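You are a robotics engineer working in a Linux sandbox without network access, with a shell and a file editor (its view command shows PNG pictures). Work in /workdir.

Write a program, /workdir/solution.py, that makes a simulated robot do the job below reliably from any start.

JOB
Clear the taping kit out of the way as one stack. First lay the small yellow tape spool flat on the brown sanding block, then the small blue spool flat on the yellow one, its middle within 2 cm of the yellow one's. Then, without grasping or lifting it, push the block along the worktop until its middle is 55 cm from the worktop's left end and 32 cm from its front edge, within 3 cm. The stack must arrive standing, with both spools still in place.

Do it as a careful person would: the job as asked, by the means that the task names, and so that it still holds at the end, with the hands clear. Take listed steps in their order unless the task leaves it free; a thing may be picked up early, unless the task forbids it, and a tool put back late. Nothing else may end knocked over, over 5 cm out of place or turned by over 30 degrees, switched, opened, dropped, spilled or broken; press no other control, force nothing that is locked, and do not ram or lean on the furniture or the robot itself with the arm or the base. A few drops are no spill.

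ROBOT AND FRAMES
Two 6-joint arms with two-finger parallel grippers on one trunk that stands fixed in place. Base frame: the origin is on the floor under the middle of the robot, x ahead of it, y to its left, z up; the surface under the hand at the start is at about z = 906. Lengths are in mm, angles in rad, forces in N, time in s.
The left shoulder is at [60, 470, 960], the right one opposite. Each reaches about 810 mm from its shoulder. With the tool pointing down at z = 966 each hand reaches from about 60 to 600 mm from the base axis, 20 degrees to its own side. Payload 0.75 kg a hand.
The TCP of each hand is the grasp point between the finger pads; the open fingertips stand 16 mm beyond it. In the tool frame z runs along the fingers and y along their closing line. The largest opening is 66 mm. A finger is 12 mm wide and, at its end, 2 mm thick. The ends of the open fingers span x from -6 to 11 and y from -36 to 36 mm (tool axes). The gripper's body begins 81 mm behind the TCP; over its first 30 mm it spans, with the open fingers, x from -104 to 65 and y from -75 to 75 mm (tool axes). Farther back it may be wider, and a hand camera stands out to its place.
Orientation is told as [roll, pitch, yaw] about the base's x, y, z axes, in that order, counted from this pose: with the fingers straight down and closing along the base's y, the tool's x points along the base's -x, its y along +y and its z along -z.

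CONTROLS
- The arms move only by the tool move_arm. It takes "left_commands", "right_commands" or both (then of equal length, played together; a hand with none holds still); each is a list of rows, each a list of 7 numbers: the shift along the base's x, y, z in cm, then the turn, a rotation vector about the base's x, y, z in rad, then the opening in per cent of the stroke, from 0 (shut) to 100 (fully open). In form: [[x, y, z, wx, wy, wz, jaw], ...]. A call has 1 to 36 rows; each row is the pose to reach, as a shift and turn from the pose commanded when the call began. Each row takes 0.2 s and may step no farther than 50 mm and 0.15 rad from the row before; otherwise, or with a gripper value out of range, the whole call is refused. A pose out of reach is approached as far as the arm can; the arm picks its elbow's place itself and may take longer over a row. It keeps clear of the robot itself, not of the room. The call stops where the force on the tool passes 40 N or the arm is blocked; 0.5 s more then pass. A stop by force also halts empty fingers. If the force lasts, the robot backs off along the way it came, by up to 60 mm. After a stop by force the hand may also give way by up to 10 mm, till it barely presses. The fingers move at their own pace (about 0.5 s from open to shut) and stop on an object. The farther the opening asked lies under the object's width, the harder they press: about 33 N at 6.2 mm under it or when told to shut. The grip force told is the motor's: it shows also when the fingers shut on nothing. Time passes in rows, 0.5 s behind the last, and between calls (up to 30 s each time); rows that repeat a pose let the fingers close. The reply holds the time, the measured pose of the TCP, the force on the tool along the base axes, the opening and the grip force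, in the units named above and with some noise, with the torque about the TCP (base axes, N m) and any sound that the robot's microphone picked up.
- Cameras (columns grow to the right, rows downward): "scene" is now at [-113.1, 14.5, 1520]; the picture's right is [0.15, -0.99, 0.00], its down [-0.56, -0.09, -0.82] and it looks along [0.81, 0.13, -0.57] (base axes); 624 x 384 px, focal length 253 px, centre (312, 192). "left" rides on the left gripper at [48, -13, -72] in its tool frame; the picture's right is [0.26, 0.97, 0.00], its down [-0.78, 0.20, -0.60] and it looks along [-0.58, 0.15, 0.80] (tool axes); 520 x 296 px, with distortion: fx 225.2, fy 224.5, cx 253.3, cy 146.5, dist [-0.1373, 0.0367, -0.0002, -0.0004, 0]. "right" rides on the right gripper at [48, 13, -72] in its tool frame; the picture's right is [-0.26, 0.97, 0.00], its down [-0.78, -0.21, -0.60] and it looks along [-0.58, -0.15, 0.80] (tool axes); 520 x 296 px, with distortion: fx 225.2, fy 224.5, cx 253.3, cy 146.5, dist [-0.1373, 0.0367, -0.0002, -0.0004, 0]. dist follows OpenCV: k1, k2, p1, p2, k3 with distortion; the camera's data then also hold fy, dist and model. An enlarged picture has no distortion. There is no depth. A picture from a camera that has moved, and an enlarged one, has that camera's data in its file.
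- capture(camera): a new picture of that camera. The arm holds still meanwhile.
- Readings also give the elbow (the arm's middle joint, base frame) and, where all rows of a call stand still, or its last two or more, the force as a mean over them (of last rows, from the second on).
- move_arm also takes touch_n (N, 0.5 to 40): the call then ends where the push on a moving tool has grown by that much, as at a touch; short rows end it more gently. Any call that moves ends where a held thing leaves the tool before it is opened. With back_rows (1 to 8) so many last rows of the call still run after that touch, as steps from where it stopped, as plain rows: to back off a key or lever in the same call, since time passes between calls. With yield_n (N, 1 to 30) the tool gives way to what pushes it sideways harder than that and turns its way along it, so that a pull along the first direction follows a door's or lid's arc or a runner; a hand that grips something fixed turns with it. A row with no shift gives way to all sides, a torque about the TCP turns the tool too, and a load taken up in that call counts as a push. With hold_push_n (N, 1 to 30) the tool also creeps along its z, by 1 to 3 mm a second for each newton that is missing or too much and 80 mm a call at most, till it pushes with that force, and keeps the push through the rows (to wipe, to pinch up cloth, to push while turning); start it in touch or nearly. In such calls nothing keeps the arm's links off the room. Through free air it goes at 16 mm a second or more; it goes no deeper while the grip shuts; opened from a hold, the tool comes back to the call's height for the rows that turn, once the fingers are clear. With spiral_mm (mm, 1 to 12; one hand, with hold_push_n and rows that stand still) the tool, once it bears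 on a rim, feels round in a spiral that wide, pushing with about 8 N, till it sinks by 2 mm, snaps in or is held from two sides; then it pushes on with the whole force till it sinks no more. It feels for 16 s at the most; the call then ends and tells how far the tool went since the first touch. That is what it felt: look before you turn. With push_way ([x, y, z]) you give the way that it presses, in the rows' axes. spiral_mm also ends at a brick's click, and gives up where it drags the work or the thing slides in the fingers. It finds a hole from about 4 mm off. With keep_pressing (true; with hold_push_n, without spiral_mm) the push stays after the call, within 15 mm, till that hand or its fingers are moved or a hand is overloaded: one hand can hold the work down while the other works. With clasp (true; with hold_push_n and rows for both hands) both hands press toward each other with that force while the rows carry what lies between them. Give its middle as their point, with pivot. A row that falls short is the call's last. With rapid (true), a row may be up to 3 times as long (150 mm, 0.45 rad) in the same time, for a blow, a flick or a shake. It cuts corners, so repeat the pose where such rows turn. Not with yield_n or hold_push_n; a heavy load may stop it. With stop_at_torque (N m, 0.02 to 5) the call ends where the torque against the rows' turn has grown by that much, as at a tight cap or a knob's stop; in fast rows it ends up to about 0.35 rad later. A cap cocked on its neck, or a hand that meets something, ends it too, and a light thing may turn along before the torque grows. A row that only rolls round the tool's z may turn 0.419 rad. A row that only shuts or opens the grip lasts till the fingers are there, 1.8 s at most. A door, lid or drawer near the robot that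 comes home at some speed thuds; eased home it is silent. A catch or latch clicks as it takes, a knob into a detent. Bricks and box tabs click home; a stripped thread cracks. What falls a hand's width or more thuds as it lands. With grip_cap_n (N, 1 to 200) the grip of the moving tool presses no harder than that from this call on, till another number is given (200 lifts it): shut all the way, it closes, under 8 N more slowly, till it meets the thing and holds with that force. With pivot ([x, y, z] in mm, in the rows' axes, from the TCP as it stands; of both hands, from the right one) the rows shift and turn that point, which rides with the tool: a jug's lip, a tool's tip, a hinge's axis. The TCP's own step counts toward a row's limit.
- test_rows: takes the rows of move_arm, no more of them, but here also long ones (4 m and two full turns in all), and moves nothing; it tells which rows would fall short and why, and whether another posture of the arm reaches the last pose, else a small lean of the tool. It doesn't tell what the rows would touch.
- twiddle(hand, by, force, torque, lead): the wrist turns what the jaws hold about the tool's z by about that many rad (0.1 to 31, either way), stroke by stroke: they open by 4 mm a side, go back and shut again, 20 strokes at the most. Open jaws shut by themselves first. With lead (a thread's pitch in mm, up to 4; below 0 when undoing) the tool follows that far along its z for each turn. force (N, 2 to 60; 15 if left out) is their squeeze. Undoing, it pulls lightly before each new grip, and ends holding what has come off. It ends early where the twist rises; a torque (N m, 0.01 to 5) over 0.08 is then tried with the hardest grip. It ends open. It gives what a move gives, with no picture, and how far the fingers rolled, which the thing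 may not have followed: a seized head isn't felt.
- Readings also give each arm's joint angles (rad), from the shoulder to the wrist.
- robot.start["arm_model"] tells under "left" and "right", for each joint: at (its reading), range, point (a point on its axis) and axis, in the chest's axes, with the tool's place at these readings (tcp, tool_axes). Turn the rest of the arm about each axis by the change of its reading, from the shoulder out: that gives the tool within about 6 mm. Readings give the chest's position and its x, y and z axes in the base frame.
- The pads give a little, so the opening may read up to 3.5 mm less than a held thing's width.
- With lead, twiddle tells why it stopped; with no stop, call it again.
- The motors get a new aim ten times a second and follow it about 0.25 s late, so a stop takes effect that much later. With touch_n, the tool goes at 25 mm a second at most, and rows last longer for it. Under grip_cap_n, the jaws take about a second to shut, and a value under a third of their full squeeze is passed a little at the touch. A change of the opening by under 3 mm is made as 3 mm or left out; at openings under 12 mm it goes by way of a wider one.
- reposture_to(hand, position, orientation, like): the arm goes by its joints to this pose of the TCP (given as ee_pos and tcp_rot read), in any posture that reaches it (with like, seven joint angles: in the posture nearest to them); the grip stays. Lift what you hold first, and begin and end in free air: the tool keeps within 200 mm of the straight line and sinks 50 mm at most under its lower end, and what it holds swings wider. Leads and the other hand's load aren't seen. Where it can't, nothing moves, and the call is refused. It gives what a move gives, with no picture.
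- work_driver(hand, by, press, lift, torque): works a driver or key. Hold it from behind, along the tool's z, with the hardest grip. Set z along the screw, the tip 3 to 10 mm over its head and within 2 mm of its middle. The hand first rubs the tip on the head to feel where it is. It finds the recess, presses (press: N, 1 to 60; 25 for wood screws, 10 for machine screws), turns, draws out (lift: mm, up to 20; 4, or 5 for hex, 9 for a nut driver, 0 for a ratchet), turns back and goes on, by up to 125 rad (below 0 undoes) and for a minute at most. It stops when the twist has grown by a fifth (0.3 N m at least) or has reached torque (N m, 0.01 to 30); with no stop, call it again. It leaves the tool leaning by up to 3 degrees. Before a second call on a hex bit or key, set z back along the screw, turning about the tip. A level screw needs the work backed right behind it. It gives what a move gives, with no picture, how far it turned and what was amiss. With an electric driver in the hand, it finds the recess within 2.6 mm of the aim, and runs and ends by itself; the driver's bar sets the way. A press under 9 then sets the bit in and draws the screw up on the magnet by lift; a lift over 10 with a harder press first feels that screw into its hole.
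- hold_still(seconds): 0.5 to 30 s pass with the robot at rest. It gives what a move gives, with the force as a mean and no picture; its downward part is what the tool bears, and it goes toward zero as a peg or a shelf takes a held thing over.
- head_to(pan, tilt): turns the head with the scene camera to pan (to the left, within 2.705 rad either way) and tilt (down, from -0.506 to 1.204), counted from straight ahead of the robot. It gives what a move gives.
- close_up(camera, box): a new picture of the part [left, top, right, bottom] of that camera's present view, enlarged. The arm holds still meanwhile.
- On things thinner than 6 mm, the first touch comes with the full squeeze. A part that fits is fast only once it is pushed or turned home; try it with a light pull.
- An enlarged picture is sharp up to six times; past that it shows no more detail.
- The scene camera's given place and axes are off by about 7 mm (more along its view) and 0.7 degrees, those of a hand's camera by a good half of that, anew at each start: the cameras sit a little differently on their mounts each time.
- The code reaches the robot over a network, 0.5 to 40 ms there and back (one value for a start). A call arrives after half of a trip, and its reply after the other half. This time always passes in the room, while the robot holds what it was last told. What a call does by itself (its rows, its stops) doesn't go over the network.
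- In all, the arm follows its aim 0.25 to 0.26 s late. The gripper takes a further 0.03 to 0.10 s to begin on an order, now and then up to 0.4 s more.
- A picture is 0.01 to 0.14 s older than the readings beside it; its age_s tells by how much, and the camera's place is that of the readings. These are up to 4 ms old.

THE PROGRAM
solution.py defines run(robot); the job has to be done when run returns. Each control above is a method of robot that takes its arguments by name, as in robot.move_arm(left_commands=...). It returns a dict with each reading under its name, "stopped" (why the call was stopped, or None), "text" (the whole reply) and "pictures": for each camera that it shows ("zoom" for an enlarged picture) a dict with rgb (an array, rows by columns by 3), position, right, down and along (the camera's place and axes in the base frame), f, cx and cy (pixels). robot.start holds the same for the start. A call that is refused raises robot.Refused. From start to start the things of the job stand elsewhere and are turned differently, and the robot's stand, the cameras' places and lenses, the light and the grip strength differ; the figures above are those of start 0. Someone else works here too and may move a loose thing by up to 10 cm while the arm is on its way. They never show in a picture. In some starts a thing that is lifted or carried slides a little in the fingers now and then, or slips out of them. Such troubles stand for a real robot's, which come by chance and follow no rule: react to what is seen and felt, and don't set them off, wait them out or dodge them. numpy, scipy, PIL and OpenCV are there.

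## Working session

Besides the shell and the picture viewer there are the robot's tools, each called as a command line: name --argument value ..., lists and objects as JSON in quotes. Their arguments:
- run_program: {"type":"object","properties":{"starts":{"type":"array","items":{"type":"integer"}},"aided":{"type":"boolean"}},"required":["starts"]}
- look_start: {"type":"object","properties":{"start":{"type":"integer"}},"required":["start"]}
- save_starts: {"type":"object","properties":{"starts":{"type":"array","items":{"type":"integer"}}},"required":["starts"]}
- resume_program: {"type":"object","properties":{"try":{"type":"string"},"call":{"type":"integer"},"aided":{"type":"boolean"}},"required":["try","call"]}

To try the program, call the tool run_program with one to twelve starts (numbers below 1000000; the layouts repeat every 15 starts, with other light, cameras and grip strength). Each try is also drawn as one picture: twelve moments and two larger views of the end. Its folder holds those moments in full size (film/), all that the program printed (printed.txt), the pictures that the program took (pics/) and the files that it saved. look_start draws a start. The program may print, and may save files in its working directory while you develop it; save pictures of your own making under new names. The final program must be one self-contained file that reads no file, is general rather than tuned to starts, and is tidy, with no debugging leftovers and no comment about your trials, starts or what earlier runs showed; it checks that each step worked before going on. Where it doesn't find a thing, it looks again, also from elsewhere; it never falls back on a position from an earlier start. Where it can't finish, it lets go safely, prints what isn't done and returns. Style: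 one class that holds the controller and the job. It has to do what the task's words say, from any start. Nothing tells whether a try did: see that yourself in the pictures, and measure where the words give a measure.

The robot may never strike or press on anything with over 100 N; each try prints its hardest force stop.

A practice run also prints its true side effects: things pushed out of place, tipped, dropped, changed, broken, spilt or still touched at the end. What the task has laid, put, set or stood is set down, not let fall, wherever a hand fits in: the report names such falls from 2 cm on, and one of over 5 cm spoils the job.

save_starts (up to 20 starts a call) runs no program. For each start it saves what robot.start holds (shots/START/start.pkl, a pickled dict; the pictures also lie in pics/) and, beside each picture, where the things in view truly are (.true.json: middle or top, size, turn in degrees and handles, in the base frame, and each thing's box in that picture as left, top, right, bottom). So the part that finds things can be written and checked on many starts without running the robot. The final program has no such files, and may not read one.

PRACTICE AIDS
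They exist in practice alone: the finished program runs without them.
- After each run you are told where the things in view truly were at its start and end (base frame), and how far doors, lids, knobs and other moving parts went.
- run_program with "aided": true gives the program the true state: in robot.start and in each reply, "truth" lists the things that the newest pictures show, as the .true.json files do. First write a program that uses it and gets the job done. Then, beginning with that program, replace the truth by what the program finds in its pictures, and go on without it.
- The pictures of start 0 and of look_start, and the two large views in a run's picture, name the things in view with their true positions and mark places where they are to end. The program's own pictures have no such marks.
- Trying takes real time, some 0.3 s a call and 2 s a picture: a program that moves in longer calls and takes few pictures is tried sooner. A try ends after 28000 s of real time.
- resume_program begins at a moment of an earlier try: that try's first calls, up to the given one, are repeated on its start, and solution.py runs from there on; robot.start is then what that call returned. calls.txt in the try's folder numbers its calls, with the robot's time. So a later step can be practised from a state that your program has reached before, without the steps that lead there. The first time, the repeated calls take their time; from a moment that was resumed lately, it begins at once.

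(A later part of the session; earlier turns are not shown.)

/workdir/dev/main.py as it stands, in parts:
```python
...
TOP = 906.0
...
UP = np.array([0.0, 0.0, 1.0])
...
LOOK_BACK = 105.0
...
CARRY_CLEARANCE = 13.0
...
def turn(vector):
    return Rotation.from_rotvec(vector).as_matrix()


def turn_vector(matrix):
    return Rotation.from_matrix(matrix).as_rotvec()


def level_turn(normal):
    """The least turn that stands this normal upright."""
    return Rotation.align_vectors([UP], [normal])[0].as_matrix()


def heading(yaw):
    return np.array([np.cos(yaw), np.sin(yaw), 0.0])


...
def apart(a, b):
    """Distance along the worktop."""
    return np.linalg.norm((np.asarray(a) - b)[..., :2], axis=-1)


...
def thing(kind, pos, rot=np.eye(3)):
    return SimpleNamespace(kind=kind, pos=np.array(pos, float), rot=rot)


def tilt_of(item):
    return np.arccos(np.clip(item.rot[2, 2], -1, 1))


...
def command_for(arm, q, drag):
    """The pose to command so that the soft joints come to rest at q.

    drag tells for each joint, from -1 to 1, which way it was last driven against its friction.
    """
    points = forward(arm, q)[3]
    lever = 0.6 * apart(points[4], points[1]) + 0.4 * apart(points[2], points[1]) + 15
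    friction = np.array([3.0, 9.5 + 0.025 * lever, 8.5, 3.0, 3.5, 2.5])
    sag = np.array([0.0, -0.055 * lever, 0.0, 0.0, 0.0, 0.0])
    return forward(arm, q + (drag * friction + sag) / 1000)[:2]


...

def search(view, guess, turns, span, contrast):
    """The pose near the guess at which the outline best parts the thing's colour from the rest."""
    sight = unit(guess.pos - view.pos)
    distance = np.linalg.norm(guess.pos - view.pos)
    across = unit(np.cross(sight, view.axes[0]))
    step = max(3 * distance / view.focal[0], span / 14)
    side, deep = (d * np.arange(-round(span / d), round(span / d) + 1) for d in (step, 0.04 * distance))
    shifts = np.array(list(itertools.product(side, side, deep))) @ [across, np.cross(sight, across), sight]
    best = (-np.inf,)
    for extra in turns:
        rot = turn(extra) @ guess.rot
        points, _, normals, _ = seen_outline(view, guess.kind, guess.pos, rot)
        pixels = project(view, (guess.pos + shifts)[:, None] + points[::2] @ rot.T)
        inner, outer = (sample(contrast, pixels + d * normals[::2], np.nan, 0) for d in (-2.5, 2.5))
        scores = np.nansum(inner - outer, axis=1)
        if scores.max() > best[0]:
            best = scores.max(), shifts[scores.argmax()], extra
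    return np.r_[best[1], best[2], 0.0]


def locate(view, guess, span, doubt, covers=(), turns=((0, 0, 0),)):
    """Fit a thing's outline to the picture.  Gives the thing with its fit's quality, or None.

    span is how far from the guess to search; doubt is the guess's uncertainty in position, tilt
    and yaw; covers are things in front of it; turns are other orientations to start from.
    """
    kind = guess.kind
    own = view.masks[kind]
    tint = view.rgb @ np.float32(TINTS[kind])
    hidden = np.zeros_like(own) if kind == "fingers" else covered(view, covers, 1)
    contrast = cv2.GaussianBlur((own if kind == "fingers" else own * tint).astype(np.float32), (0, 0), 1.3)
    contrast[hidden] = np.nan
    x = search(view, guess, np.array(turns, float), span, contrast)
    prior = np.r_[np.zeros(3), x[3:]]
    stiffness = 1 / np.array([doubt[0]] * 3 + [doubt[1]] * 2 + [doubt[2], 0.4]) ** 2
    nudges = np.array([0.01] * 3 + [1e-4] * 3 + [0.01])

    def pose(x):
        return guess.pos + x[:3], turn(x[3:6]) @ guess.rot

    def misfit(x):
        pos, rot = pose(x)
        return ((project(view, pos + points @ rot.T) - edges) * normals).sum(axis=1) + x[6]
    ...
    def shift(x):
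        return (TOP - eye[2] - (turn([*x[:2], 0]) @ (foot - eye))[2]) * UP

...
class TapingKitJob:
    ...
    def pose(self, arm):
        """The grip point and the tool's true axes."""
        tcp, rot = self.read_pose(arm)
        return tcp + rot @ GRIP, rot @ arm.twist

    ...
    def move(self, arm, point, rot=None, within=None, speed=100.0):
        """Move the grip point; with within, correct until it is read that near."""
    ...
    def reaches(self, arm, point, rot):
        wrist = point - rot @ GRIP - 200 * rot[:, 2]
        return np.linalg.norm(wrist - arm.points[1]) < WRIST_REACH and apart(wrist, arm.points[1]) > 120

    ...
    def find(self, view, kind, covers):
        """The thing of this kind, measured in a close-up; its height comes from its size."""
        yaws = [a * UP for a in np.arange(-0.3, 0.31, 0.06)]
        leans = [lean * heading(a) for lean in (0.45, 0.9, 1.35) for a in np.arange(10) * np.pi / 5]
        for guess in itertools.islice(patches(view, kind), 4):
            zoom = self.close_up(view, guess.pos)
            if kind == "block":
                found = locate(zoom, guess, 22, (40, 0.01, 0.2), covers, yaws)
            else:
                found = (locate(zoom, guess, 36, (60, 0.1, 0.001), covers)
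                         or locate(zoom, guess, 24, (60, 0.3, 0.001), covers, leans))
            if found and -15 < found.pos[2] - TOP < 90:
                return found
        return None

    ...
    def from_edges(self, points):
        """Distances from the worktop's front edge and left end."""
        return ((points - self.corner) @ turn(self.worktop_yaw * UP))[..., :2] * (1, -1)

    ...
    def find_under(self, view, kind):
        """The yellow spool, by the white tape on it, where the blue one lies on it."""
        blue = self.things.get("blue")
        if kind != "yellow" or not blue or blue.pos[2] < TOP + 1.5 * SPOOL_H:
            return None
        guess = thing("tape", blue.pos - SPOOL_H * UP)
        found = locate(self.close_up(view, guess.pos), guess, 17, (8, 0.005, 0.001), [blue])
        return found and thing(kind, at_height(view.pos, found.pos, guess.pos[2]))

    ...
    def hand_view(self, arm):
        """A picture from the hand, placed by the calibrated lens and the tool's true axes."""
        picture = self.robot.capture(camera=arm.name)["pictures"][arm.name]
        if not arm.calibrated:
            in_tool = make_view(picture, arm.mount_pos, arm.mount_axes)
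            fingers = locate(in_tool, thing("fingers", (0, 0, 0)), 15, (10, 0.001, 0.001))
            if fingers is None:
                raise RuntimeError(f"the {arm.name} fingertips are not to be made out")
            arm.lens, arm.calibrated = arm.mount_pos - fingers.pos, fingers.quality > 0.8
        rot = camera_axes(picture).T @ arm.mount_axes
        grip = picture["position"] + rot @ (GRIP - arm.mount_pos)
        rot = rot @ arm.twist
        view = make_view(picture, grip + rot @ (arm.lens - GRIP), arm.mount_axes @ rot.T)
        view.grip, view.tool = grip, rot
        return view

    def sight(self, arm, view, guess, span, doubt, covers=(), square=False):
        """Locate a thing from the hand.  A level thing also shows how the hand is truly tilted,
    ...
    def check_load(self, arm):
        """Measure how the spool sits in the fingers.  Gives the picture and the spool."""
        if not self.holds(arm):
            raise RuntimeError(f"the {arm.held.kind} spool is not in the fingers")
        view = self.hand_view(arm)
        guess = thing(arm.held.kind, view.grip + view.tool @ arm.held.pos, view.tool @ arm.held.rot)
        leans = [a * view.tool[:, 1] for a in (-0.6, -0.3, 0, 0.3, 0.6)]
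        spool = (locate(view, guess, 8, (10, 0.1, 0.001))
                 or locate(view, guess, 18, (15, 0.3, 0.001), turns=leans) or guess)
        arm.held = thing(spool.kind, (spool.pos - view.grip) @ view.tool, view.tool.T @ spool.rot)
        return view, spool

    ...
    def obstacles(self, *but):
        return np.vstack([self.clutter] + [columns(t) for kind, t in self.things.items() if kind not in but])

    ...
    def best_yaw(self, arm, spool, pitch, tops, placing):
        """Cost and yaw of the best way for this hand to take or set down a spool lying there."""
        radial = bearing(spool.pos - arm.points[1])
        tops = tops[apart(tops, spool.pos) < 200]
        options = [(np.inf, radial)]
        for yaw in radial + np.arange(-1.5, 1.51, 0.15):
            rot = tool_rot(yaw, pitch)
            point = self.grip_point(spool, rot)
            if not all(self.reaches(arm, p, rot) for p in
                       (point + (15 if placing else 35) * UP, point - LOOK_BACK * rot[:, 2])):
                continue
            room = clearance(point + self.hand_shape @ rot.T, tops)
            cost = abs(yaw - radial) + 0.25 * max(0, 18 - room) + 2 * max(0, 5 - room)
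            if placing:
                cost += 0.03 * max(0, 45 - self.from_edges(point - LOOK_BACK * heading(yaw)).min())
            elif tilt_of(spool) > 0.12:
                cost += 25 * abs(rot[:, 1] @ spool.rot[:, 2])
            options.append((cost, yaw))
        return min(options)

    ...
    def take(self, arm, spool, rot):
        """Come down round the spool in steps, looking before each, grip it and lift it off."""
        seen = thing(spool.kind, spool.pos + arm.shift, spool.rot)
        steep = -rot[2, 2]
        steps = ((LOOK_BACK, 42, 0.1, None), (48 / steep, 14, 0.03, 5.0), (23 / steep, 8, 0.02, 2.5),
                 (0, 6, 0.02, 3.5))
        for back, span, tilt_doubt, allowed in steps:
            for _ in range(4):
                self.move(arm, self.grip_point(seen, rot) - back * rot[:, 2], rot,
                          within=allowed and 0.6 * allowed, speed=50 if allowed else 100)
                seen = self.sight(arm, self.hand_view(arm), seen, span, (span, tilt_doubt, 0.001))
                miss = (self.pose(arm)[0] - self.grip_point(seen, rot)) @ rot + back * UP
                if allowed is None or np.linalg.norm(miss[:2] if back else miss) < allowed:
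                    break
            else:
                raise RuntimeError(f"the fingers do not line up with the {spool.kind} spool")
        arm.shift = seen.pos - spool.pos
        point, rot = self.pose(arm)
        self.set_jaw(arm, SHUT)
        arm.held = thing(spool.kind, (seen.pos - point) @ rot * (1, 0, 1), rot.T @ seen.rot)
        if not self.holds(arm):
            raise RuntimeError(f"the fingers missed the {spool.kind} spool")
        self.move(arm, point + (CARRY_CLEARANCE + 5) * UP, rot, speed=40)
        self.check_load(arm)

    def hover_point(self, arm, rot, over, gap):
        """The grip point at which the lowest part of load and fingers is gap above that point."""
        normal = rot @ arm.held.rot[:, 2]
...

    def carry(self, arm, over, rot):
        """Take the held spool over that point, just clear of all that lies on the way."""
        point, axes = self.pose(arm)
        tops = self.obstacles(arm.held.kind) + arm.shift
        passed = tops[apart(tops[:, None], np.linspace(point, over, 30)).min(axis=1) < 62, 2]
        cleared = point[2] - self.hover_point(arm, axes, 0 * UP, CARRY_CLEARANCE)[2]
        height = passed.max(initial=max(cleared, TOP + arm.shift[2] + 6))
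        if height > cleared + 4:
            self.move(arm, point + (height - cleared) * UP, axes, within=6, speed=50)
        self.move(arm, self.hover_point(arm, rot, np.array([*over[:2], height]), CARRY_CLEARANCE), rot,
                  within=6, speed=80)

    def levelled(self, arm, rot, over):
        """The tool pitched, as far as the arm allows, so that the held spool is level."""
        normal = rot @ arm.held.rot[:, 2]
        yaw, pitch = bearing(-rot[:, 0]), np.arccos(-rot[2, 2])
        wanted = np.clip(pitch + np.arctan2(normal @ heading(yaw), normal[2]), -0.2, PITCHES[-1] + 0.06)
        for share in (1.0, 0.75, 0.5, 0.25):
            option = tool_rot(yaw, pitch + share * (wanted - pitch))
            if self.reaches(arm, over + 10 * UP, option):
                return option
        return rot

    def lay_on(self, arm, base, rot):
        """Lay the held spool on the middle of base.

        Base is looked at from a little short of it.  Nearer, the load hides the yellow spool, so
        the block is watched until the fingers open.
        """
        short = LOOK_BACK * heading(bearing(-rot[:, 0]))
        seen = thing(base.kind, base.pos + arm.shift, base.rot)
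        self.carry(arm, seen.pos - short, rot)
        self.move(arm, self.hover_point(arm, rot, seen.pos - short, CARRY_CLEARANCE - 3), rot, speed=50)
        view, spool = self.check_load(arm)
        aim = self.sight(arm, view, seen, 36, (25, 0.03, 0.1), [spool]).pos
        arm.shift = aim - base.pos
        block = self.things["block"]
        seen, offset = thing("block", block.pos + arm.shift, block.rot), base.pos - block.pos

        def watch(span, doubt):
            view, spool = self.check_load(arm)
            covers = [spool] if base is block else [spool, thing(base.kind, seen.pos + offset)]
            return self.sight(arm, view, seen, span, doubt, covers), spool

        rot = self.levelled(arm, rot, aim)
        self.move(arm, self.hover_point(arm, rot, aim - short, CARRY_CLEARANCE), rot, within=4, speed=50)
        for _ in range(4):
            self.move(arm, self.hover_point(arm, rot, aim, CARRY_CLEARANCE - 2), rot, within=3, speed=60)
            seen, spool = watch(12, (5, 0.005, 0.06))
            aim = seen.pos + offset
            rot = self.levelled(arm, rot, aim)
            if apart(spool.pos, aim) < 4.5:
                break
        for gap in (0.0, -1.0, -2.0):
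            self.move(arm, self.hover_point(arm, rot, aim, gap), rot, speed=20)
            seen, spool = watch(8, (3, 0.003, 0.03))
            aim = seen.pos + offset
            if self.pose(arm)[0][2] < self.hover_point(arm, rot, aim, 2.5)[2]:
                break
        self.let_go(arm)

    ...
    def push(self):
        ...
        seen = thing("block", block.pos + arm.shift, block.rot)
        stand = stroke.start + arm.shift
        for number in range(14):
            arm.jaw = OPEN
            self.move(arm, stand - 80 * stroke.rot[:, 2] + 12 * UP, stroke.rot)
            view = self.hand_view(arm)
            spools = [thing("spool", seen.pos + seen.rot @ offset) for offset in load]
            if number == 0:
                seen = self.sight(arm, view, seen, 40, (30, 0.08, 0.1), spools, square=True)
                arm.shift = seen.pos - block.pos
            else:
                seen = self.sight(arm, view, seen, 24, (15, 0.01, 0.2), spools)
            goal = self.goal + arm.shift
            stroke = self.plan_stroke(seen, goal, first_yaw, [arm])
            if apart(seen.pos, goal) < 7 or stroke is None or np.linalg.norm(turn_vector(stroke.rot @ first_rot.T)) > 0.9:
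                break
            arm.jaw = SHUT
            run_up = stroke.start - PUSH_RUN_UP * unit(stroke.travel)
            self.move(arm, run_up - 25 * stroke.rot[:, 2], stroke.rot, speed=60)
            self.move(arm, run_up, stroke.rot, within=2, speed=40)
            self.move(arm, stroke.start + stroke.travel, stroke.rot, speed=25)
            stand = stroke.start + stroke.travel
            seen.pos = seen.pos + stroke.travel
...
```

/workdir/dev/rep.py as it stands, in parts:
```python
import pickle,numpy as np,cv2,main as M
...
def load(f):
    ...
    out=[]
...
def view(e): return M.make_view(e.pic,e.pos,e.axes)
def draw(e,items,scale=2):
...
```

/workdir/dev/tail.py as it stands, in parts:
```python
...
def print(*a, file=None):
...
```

```bash
cd /workdir/dev && cat > show.py <<'E'
import sys
from rep import *
ims=[]
for a in sys.argv[1:]:
    run,n,kind=a.split(':'); L,E=load(f'../runs/{run}/log.pkl')
    e=[e for e in E if e.n==int(n) and e.guess.kind==kind][-1]
    im=draw(e,[(e.found,(255,0,0))]+([(e.guess,(0,255,0))] if e.found is None or np.linalg.norm(e.found.pos-e.guess.pos)>6 else []),780/e.pic['rgb'].shape[1])[:444]
    cv2.putText(im,a+(' q%.2f'%e.found.quality if e.found else ' None'),(5,435),0,.55,(255,255,0),1); ims.append(im)
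if len(ims)%2: ims.append(ims[0]*0)
Image.fromarray(np.vstack([np.hstack(ims[i:i+2]) for i in range(0,len(ims),2)])).save('a.png')
E
python show.py 010_start12:56:block 010_start15:51:block 010_start13:27:yellow 010_start12:124:yellow 009_start4:30:block 009_start3:58:blue
```

```text
(no output)
```

View /workdir/dev/a.png

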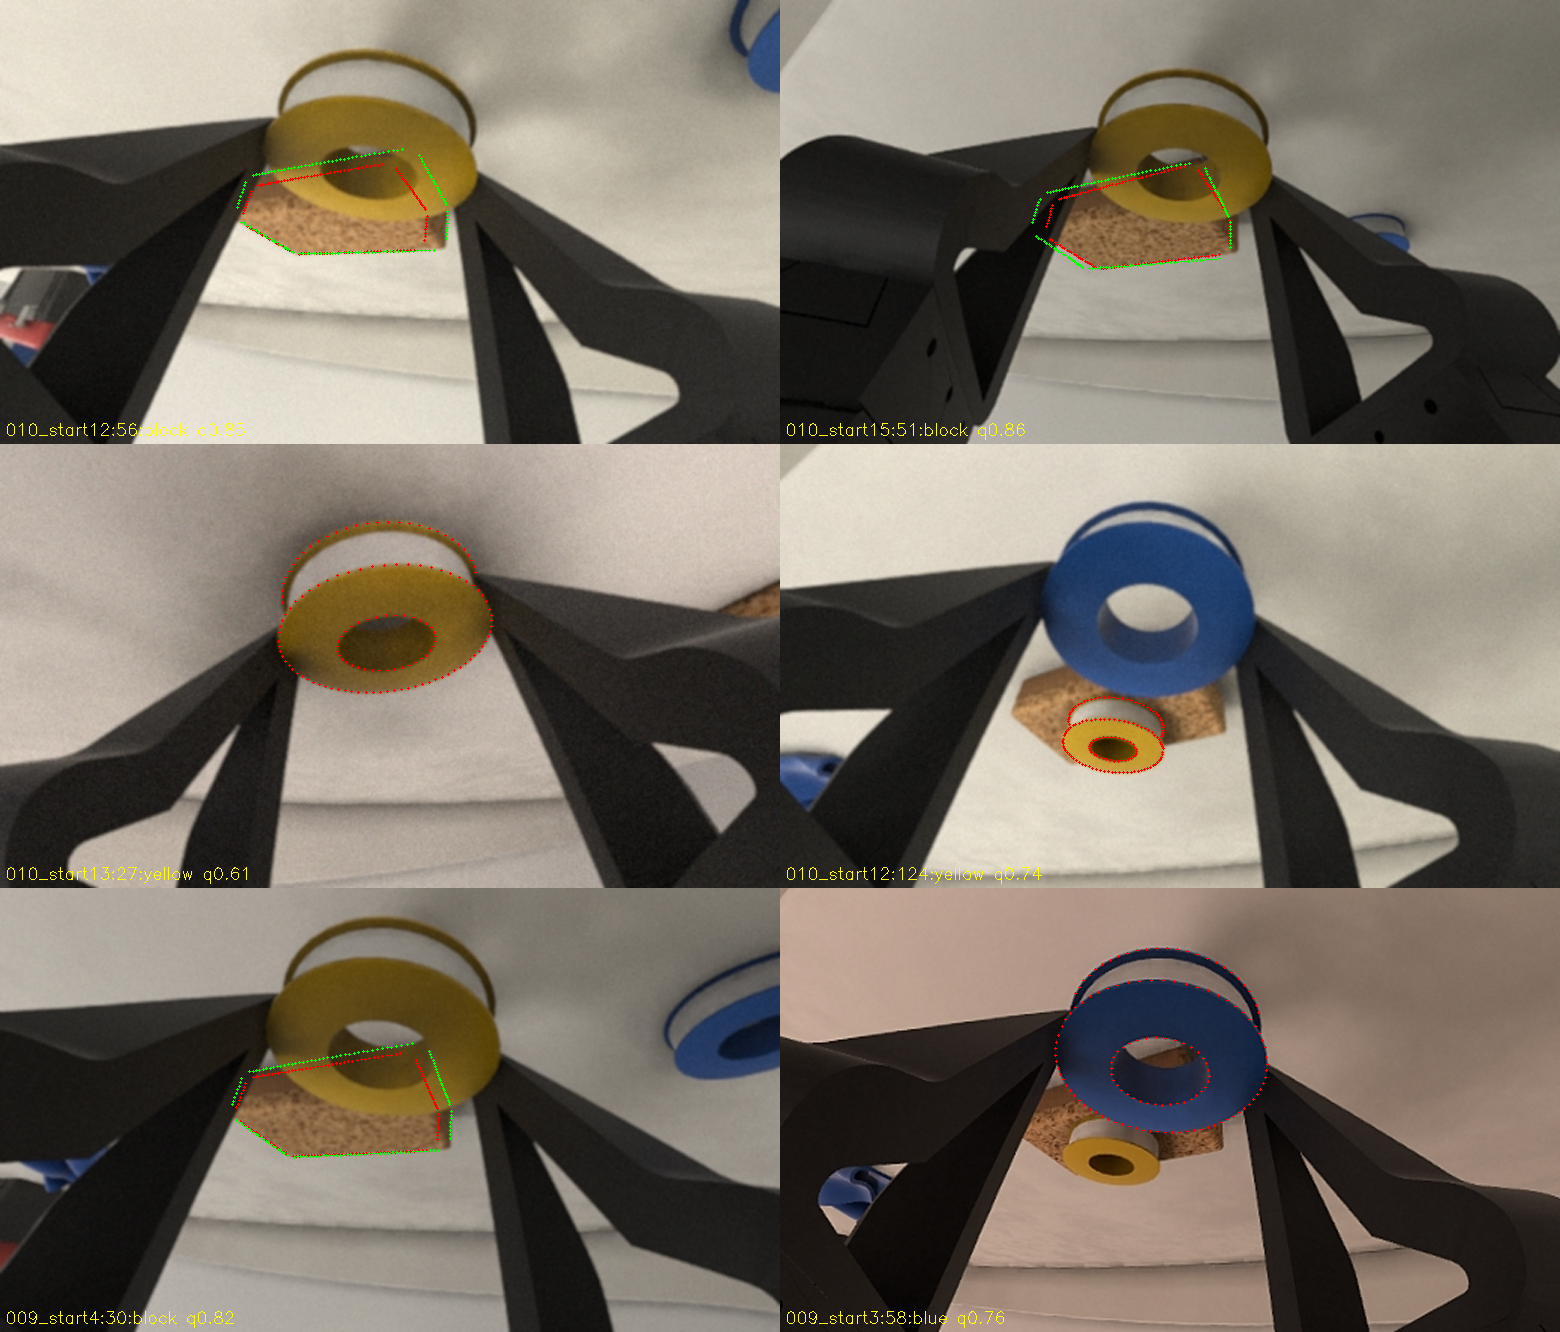

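```bash
cd /workdir && python - <<'E'
s=open('dev/main.py').read()
def rep(a,b,n=1):
    global s
    assert s.count(a)==n,(s.count(a),a)
    s=s.replace(a,b)
rep("def search(view, guess, turns, span, contrast):","def search(view, guess, turns, span, height_span, contrast):")
rep("""    best = (-np.inf,)
""","""    shifts = shifts[np.abs(shifts[:, 2]) < height_span + step]
    best = (-np.inf,)
""")
rep("""    span is how far from the guess to search; doubt is the guess's uncertainty in position, tilt
    and yaw; covers are things in front of it; turns are other orientations to start from.""","""    span is how far from the guess to search; doubt is the guess's uncertainty sideways, in height,
    in tilt and in yaw; covers are things in front of it; turns are orientations to start from.""")
rep("x = search(view, guess, np.array(turns, float), span, contrast)","x = search(view, guess, np.array(turns, float), span, 2 * doubt[1], contrast)")
rep("stiffness = 1 / np.array([doubt[0]] * 3 + [doubt[1]] * 2 + [doubt[2], 0.4]) ** 2","stiffness = 1 / np.r_[np.repeat(doubt, (2, 1, 2, 1)), 0.4] ** 2")
rep("(40, 0.01, 0.2)","(40, 40, 0.01, 0.2)")
rep("(60, 0.1, 0.001)","(60, 60, 0.1, 0.001)")
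rep("(60, 0.3, 0.001)","(60, 60, 0.3, 0.001)")
rep("(8, 0.005, 0.001)","(10, 3, 0.005, 0.001)")
rep("(10, 0.001, 0.001)","(10, 10, 0.001, 0.001)")
rep("(10, 0.1, 0.001)","(10, 10, 0.1, 0.001)")
rep("(15, 0.3, 0.001)","(15, 15, 0.3, 0.001)")
rep("(span, tilt_doubt, 0.001)","(span, span, tilt_doubt, 0.001)")
rep("(25, 0.03, 0.1)","(15, 1.2, 0.01, 0.05)")
rep("(5, 0.005, 0.06)","(5, 4, 0.005, 0.06)")
rep("(3, 0.003, 0.03)","(3, 3, 0.003, 0.03)")
rep("(30, 0.08, 0.1)","(30, 30, 0.08, 0.1)")
rep("(15, 0.01, 0.2)","(15, 5, 0.01, 0.2)")
open('dev/main.py','w').write(s)
E
cd dev && python - <<'E'
from rep import *
import glob
for f in sorted(glob.glob('../runs/009_*/log.pkl')+glob.glob('../runs/010_*/log.pkl')):
    L,E=load(f)
    for i,e in enumerate(E):
        if e.span==36 and e.cam!='scene':
            nxt=[x for x in E[i+1:] if x.span==12][0]
            r=M.locate(view(e),e.guess,36,(15,1.2,.01,.05),e.covers,e.turns)
            off=(e.found.pos-nxt.guess.pos) if e.guess.kind!='block' else 0
            ref=nxt.found.pos+off if nxt.found else np.nan
            print(f[8:19],e.guess.kind[:3],'guess',e.guess.pos-ref,'old',e.found.pos-ref,round(e.found.quality,2),'new',r and (r.pos-ref,round(float(r.quality),2)))
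E
python - <<'E'
import pickle,numpy as np,collections
np.set_printoptions(precision=1,suppress=True,linewidth=200)
G=pickle.load(open('/tmp/G.pkl','rb'))
D=collections.defaultdict(list)
for name,n,arm,q0,qt,q1,d0,d1,lever,speed,err in G:
    if speed>25: D[name,arm].append((1000*(q1-qt),d1-d0,lever))
for k,v in D.items():
    if len(v)<15: continue
    r=np.array([a[0] for a in v]); d=np.array([a[1] for a in v])
    sl=(r*d).sum(0)/(d*d).sum(0)
    print(k,len(v),'excess friction',sl,'rms',r.std(0),'->',(r-sl*d).std(0))
E
```

```text
009_start0/ blu guess [-12.4  -2.1  12.4] old [ 4.8  5.  -0.2] 1.0 new (array([-8.7, -0.1, 11.8]), 0.93)
009_start0/ yel guess [-8.9  9.7 14. ] old [ 4.8  5.  -0.2] 0.99 new (array([-6.8,  8.6, 13.4]), 0.97)
009_start0/ blu guess [-12.8  -2.   12.3] old [ 4.8  5.  -0.2] 0.99 new (array([-8.7,  0. , 11.7]), 0.88)
009_start0/ yel guess [-8.4  8.  13.5] old [ 4.8  5.  -0.2] 1.0 new (array([-6.1,  6.4, 12.9]), 0.99)
009_start0/ blo guess [-0.5  2.2  2.1] old [ 4.8  5.1 -0.1] 0.99 new (array([3.8, 5.5, 0.6]), 0.99)
009_start0/ blu guess [-12.8  -2.5  13.4] old [3.4 2.  0.7] 1.0 new (array([-10.3,  -3.2,  12.8]), 1.0)
009_start0/ yel guess [ 21.2   5.5 -17.4] old [3.4 2.  0.7] 1.0 new (array([ 21.6,   5.4, -16.9]), 0.64)
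009_start0/ yel guess [ 0.1 -1.  -0.1] old [3.4 2.  0.7] 0.84 new (array([3.6, 1.8, 0.5]), 0.84)
('009_start0', 'left') 49 excess friction [-0.9 -1.2  1.9  0.4  1.  -0.9] rms [2.8 5.1 7.1 4.4 5.3 5. ] -> [2.6 4.9 6.4 4.3 5.2 4.9]
('009_start0', 'right') 19 excess friction [-1.7  1.   3.3  1.5  0.7  0.6] rms [1.8 6.1 7.  3.3 3.  4. ] -> [1.2 6.  4.4 2.8 2.9 4. ]
('009_start3', 'left') 52 excess friction [ 0.4 -2.2  0.9  0.7 -0.   0.1] rms [2.5 5.4 7.2 4.6 5.  5.9] -> [2.4 4.7 7.1 4.5 5.  5.9]
('009_start4', 'left') 51 excess friction [ 0.  -1.6  1.6  0.4  0.1 -1.5] rms [3.2 5.1 6.9 4.4 5.  5.7] -> [3.2 4.7 6.5 4.4 5.  5.4]
('009_start5', 'left') 61 excess friction [-0.1 -0.5  2.8  1.4  0.5  0.2] rms [4.5 4.3 7.6 4.  5.4 6.3] -> [4.5 4.2 6.2 3.7 5.3 6.3]
('009_start6', 'left') 49 excess friction [ 0.5  1.3  1.7 -0.4 -2.  -0.7] rms [3.4 4.1 5.7 4.2 4.7 5.5] -> [3.3 3.9 5.2 4.2 4.2 5.4]
('009_start7', 'right') 50 excess friction [-0.9 -0.2  1.8  0.6 -1.3  0.9] rms [4.4 4.3 7.4 5.2 6.3 6.8] -> [4.3 4.3 6.9 5.1 6.1 6.7]
('010_start10', 'left') 50 excess friction [-0.3 -0.4  0.6  1.1 -1.6  0.1] rms [2.6 4.4 6.  4.4 5.5 5.2] -> [2.6 4.3 6.  4.2 5.2 5.2]
('010_start11', 'left') 54 excess friction [-0.3 -2.7 -0.   1.2 -0.2  0.2] rms [2.7 4.9 6.9 5.4 5.3 6.9] -> [2.6 3.8 6.9 5.1 5.3 6.9]
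('010_start12', 'left') 74 excess friction [ 0.2 -0.4 -0.   1.8 -1.4  0. ] rms [4.2 4.7 6.5 5.5 6.3 6.5] -> [4.2 4.7 6.5 5.  6.  6.5]
('010_start13', 'left') 53 excess friction [-0.5 -1.2  1.7 -0.1  2.2 -0.2] rms [2.9 5.  7.7 4.4 6.2 5.8] -> [2.9 4.8 7.3 4.4 5.6 5.8]
('010_start13', 'right') 16 excess friction [ 0.8 -2.1  1.1  2.4  1.5  1.9] rms [2.2 4.5 6.6 3.7 5.9 3.9] -> [2.1 3.6 6.5 2.4 5.7 3.2]
('010_start14', 'left') 49 excess friction [-1.2  0.8  1.8  0.6  0.7 -1.1] rms [3.4 4.8 6.7 4.8 5.9 6. ] -> [3.1 4.8 6.2 4.8 5.9 5.8]
('010_start15', 'left') 49 excess friction [-0.1 -0.7  1.8  1.3  0.4  1.5] rms [3.  4.5 6.7 5.3 5.5 5.4] -> [3.  4.4 6.2 5.  5.4 4.9]
('010_start16', 'right') 48 excess friction [-0.2 -1.1  0.   0.9 -0.7 -0.1] rms [3.4 5.6 6.6 3.3 6.5 5.6] -> [3.4 5.4 6.6 3.1 6.4 5.6]
('010_start17', 'left') 53 excess friction [-0.   0.2  1.8  0.6  0.2 -0.7] rms [3.3 4.6 5.2 4.1 5.2 5.6] -> [3.3 4.6 4.5 4.  5.2 5.5]
('010_start18', 'left') 50 excess friction [ 0.7 -2.3  2.4 -0.   0.5 -1.2] rms [4.3 5.3 7.7 3.4 5.1 5. ] -> [4.2 4.7 6.8 3.4 5.  4.8]
('010_start19', 'left') 49 excess friction [-1.2 -1.3  1.1  0.3 -0.6 -1.1] rms [3.1 4.7 5.8 4.4 5.9 4.8] -> [2.8 4.4 5.6 4.3 5.9 4.6]Traceback (most recent call last):
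  File "<stdin>", line 7, in <module>
IndexError: list index out of range
```

```bash
cd /workdir/dev && sed -i 's/friction = np.array(\[3.0, 9.5 + 0.025 \* lever, 8.5, 3.0, 3.5, 2.5\])/friction = np.array([3.0, 10.2 + 0.025 * lever, 7.0, 2.4, 3.5, 2.5])/' main.py && python - <<'E'
from rep import *
import glob
for f in sorted(glob.glob('../runs/009_*/log.pkl')+glob.glob('../runs/010_*/log.pkl')):
    L,E=load(f)
    for i,e in enumerate(E):
        if e.span==36 and e.cam in('left','right'):
            nxt=[x for x in E[i+1:] if x.span==12][0]
            r=M.locate(view(e),e.guess,36,(15,1.2,.01,.05),e.covers,e.turns)
            off=(e.found.pos-nxt.guess.pos) if e.guess.kind!='block' else 0
            ref=nxt.found.pos+off if nxt.found else np.nan
            print(f[8:19],e.guess.kind[:3],'guess',e.guess.pos-ref,'old',e.found.pos-ref,round(e.found.quality,2),'new',r and r.pos-ref,r and round(float(r.quality),2), r and (r.pos-e.guess.pos))
E
```

```text
009_start0/ blo guess [-0.5  2.2  2.1] old [ 4.8  5.1 -0.1] 0.99 new [3.8 5.5 0.6] 0.99 [ 4.3  3.3 -1.5]
009_start0/ yel guess [ 0.1 -1.  -0.1] old [3.4 2.  0.7] 0.84 new [3.6 1.8 0.5] 0.84 [3.6 2.9 0.6]
009_start3/ blo guess [0.2 0.4 0.5] old [-2.1 -2.3 -0.5] 1.0 new [-2.7 -2.  -0.1] 1.0 [-2.9 -2.4 -0.6]
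009_start3/ yel guess [-1.1 -0.5  0.5] old [-2.1 -3.8  0.4] 0.92 new [-2.2 -3.7  0.5] 0.92 [-1.1 -3.2 -0. ]
009_start4/ blo guess [-1.6 -1.7  0.9] old [ 11.1 -12.3  -5.3] 0.82 new [-0.8 -2.1  0.3] 1.0 [ 0.8 -0.3 -0.6]
009_start4/ yel guess [-0.3  1.3  1.2] old [ 1.5 -2.9  1.4] 0.76 new [ 1.7 -3.   1.3] 0.76 [ 2.  -4.3  0.1]
009_start5/ blo guess [ 0.1 -0.1 -0.2] old [ 3.2  0.9 -0.7] 1.0 new [ 2.8  1.1 -0.4] 1.0 [ 2.7  1.1 -0.2]
009_start5/ yel guess [-1.3 -0.1  1.8] old [3.1 0.6 1.1] 0.84 new [2.9 0.7 1.3] 0.85 [ 4.3  0.8 -0.5]
009_start6/ blo guess [-0.3  0.5 -0.8] old [-0.4 -3.3  0.4] 1.0 new [ 0.  -3.8  0. ] 1.0 [ 0.4 -4.3  0.8]
009_start6/ yel guess [-2.7 -1.1  3.2] old [ 1.3 -2.4  1.1] 0.79 new [-0.2 -1.6  2.1] 0.76 [ 2.5 -0.5 -1.1]
009_start7/ blo guess [-1.3  1.1  0.9] old [ 0.7 -0.7  0.4] 0.96 new [ 0.6 -0.9  0.6] 0.96 [ 1.9 -2.  -0.3]
009_start7/ yel guess [-2.6  0.6  1.7] old [0.9 1.3 1.1] 0.91 new [0.7 1.1 1.2] 0.91 [ 3.3  0.5 -0.6]
010_start10 blo guess [-3.5 -1.8  1.4] old [2.4 1.7 0.2] 1.0 new [1.9 2.  0.7] 1.0 [ 5.4  3.8 -0.7]
010_start10 yel guess [-1.5 -2.7  0.3] old [2.8 0.3 0.5] 0.83 new [3.  0.1 0.3] 0.82 [4.5 2.8 0. ]
010_start11 blo guess [-1.  -1.4  2. ] old [4.9 7.  0.1] 1.0 new [-0.7 10.1  1.9] 0.92 [ 0.3 11.5 -0.2]
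010_start11 yel guess [-0.   0.3  1.8] old [3.9 1.5 0.8] 0.89 new [3.5 1.7 1. ] 0.89 [ 3.6  1.5 -0.8]
010_start12 blo guess [nan nan nan] old [nan nan nan] 0.85 new [nan nan nan] 1.0 [-0.7 -0.4  0. ]
010_start12 blo guess [ 1.4 -0.3 -0.3] old [ 3.2  0.1 -0.5] 1.0 new [ 2.3  0.1 -0.2] 1.0 [1.  0.5 0.1]
010_start12 yel guess [-3.  -1.2  1.9] old [ 2.7 -0.6  1.2] 0.74 new [ 2.3 -0.3  1.5] 0.75 [ 5.2  0.9 -0.4]
010_start13 blo guess [0.3 0.5 0.1] old [-1.1 -1.5  0.5] 1.0 new [-1.1 -1.6  0.4] 1.0 [-1.4 -2.1  0.3]
010_start13 yel guess [-4.3 -2.7  1.9] old [ 0.7 -1.8  0.2] 0.81 new [-0.3 -1.3  0.9] 0.84 [ 4.   1.4 -1.1]
010_start14 blo guess [ 1.8 -0.1  0.4] old [1.7 0.  0.3] 0.99 new [ 1.5 -0.   0.5] 0.99 [-0.3  0.1  0.1]
010_start14 yel guess [-5.4 -3.7  1.7] old [ 2.7 -1.7  0.5] 0.81 new [ 2.  -1.2  1. ] 0.82 [ 7.5  2.5 -0.8]
010_start15 blo guess [1.1 2.6 2.3] old [15.1 -2.5 -5.4] 0.86 new [3.2 6.3 0.7] 1.0 [ 2.   3.7 -1.6]
010_start15 yel guess [-0.3 -0.9 -0.2] old [3.3 0.6 0.5] 0.78 new [3.8 0.3 0.2] 0.76 [4.1 1.2 0.4]
010_start16 blo guess [ 0.4  0.4 -0.3] old [-1.6  2.4 -0.8] 0.98 new [-1.9  2.3 -0.6] 0.98 [-2.3  1.9 -0.2]
010_start16 yel guess [ 0.2 -3.4  2.5] old [-0.7  4.5 -0.9] 0.82 new [-2.5  2.8  0.4] 0.9 [-2.7  6.2 -2.1]
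010_start17 blo guess [-2.6 -0.2  1.3] old [ 2.6  3.2 -0.4] 1.0 new [1.5 3.5 0.3] 1.0 [ 4.1  3.6 -1. ]
010_start17 yel guess [2.8 1.4 0.2] old [2.8 1.6 0.6] 0.91 new [2.9 1.5 0.5] 0.91 [0.  0.2 0.3]
010_start18 blo guess [0.  0.1 0.2] old [-1.3 -2.9 -0.8] 1.0 new [-2.3 -2.5 -0.2] 1.0 [-2.3 -2.7 -0.4]
010_start18 yel guess [-0.3 -0.8  1.5] old [-1.6 -4.5  1. ] 0.9 new [-1.7 -4.4  1. ] 0.9 [-1.4 -3.6 -0.4]
010_start19 blo guess [-3.5 -2.1  1.1] old [-0.4 -3.1  0.6] 0.99 new [-1.  -3.2  0.9] 0.99 [ 2.5 -1.1 -0.2]
010_start19 yel guess [1.  1.3 1.5] old [ 1.  -3.5  1.7] 0.8 new [ 1.2 -3.6  1.6] 0.77 [ 0.2 -4.9  0.1]
```

```bash
cd /workdir && python - <<'E'
s=open('dev/main.py').read()
def rep(a,b,n=1):
    global s
    assert s.count(a)==n,(s.count(a),a)
    s=s.replace(a,b)
def between(a,b,new):
    global s
    i=s.index(a); j=s.index(b,i)
    s=s[:i]+new+s[j:]
between("    def carry(self","    def levelled",'''    def carry(self, arm, over, rot):
        """Take the held spool over that point, keeping low until something lies in the way."""
        point, axes = self.pose(arm)
        tops = self.obstacles(arm.held.kind) + arm.shift
        way = np.linspace(point, over, 31)
        height = max(point[2] - self.hover_point(arm, axes, 0 * UP, CARRY_CLEARANCE)[2],
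                     TOP + arm.shift[2] + 5)
        needed = np.where(apart(tops[:, None], way) < 64, tops[:, 2:], height).max(axis=0, initial=height)
        if needed.max() > height + 3:
            last = max(np.argmax(needed > height + 3) - 1, 0)
            axes = turn(last / 30 * turn_vector(rot @ axes.T)) @ axes
            if apart(way[last], point) > 25:
                self.move(arm, self.hover_point(arm, axes, [*way[last, :2], height], CARRY_CLEARANCE), axes,
                          speed=80)
            self.move(arm, self.hover_point(arm, axes, [*way[last, :2], needed.max()], CARRY_CLEARANCE), axes,
                      within=6, speed=50)
        self.check_load(arm)
        self.move(arm, self.hover_point(arm, rot, [*over[:2], needed.max()], CARRY_CLEARANCE), rot, speed=70)

''')
between("    def lay_on(self","        for gap in (0.0",'''    def lay_on(self, arm, base, rot):
        """Lay the held spool on the middle of base.  The load hides the yellow spool from the hand,
        so it is the block that is watched until the fingers open."""
        block = self.things["block"]
        seen, offset = thing("block", block.pos + arm.shift, block.rot), base.pos - block.pos

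        def watch(span, doubt):
            view, spool = self.check_load(arm)
            covers = [spool] if base is block else [spool, thing(base.kind, seen.pos + offset)]
            return self.sight(arm, view, seen, span, doubt, covers), spool

        self.carry(arm, seen.pos + offset, rot)
        for number in range(4):
            seen, spool = watch(10 if number else 18, (8, 4, 0.01, 0.06))
            aim = seen.pos + offset
            level = self.levelled(arm, rot, aim)
            if apart(spool.pos, aim) < 4.5 and angle_between(level, rot) < 0.04:
                break
            rot = level
            self.move(arm, self.hover_point(arm, rot, aim, CARRY_CLEARANCE - 3), rot, within=3, speed=50)
''')
rep("""def level_turn(normal):""","""def angle_between(a, b):
    return np.linalg.norm(turn_vector(a @ b.T))


def level_turn(normal):""")
rep("""            if apart(seen.pos, goal) < 7 or stroke is None or np.linalg.norm(turn_vector(stroke.rot @ first_rot.T)) > 0.9:""",
"""            if apart(seen.pos, goal) < 7 or stroke is None or angle_between(stroke.rot, first_rot) > 0.9:""")
rep("""            if not all(self.reaches(arm, p, rot) for p in
                       (point + (15 if placing else 35) * UP, point - LOOK_BACK * rot[:, 2])):
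                continue""","""            if not all(self.reaches(arm, p, rot) for p in (point + lift * UP, point - LOOK_BACK * rot[:, 2])):
                continue""")
rep("""        options = [(np.inf, radial)]
""","""        options, lift = [(np.inf, radial)], 15 if placing else 35
""")
rep("""            if placing:
                cost += 0.03 * max(0, 45 - self.from_edges(point - LOOK_BACK * heading(yaw)).min())
            elif tilt_of(spool) > 0.12:""","""            if tilt_of(spool) > 0.12:""")
open('dev/main.py','w').write(s)
E
cat dev/main.py dev/tail.py > solution.py && python -c "import solution"; cat > dev/ends.py <<'E'
"""Per try: disturbances seen in the truth, and the end state."""
import sys,glob,pickle,numpy as np
np.set_printoptions(precision=0,suppress=True,linewidth=200)
for f in sorted(sum([glob.glob(f'/workdir/runs/{p}_start*/log.pkl') for p in sys.argv[1:]],[])):
    L=pickle.load(open(f,'rb')); prev=None; out=[]; rd=L[0][3]
    for e in L:
        if e[0] not in('move_arm','capture','close_up','head_to'): continue
        r=e[3]
        if 'left_ee_pos' in r: rd=r
        t=[x for x in r.get('truth') or [] if 'spool' in x['name'] or 'block' in x['name']]
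        if len(t)!=3: continue
        c=np.array([x['centre'] for x in t])
        if prev is not None:
            for i in range(3):
                d=min(np.linalg.norm(c[i]-rd[s+'_ee_pos']) for s in('left','right'))
                if np.linalg.norm(c[i]-prev[i])>8 and d>65: out.append(f'call {e[1]} {"YKB"[i]} {prev[i]}->{c[i]} hand {d:.0f}')
                if (t[i].get('tilt') or 0)>3: out.append(f'{e[1]}:{"YKB"[i]} tilt {t[i]["tilt"]}')
        prev=c
    print(f.split('/')[3],out[:8])
E
python dev/ends.py 008 009 010
```

```text
008_start0 []
008_start1 ['86:B tilt 4', '87:B tilt 4']
008_start8 []
008_start9 []
009_start0 []
009_start3 []
009_start4 []
009_start5 []
009_start6 []
009_start7 []
010_start10 ['54:Y tilt 4', '55:Y tilt 4']
010_start11 []
010_start12 []
010_start13 []
010_start14 []
010_start15 []
010_start16 []
010_start17 []
010_start18 []
010_start19 []
```

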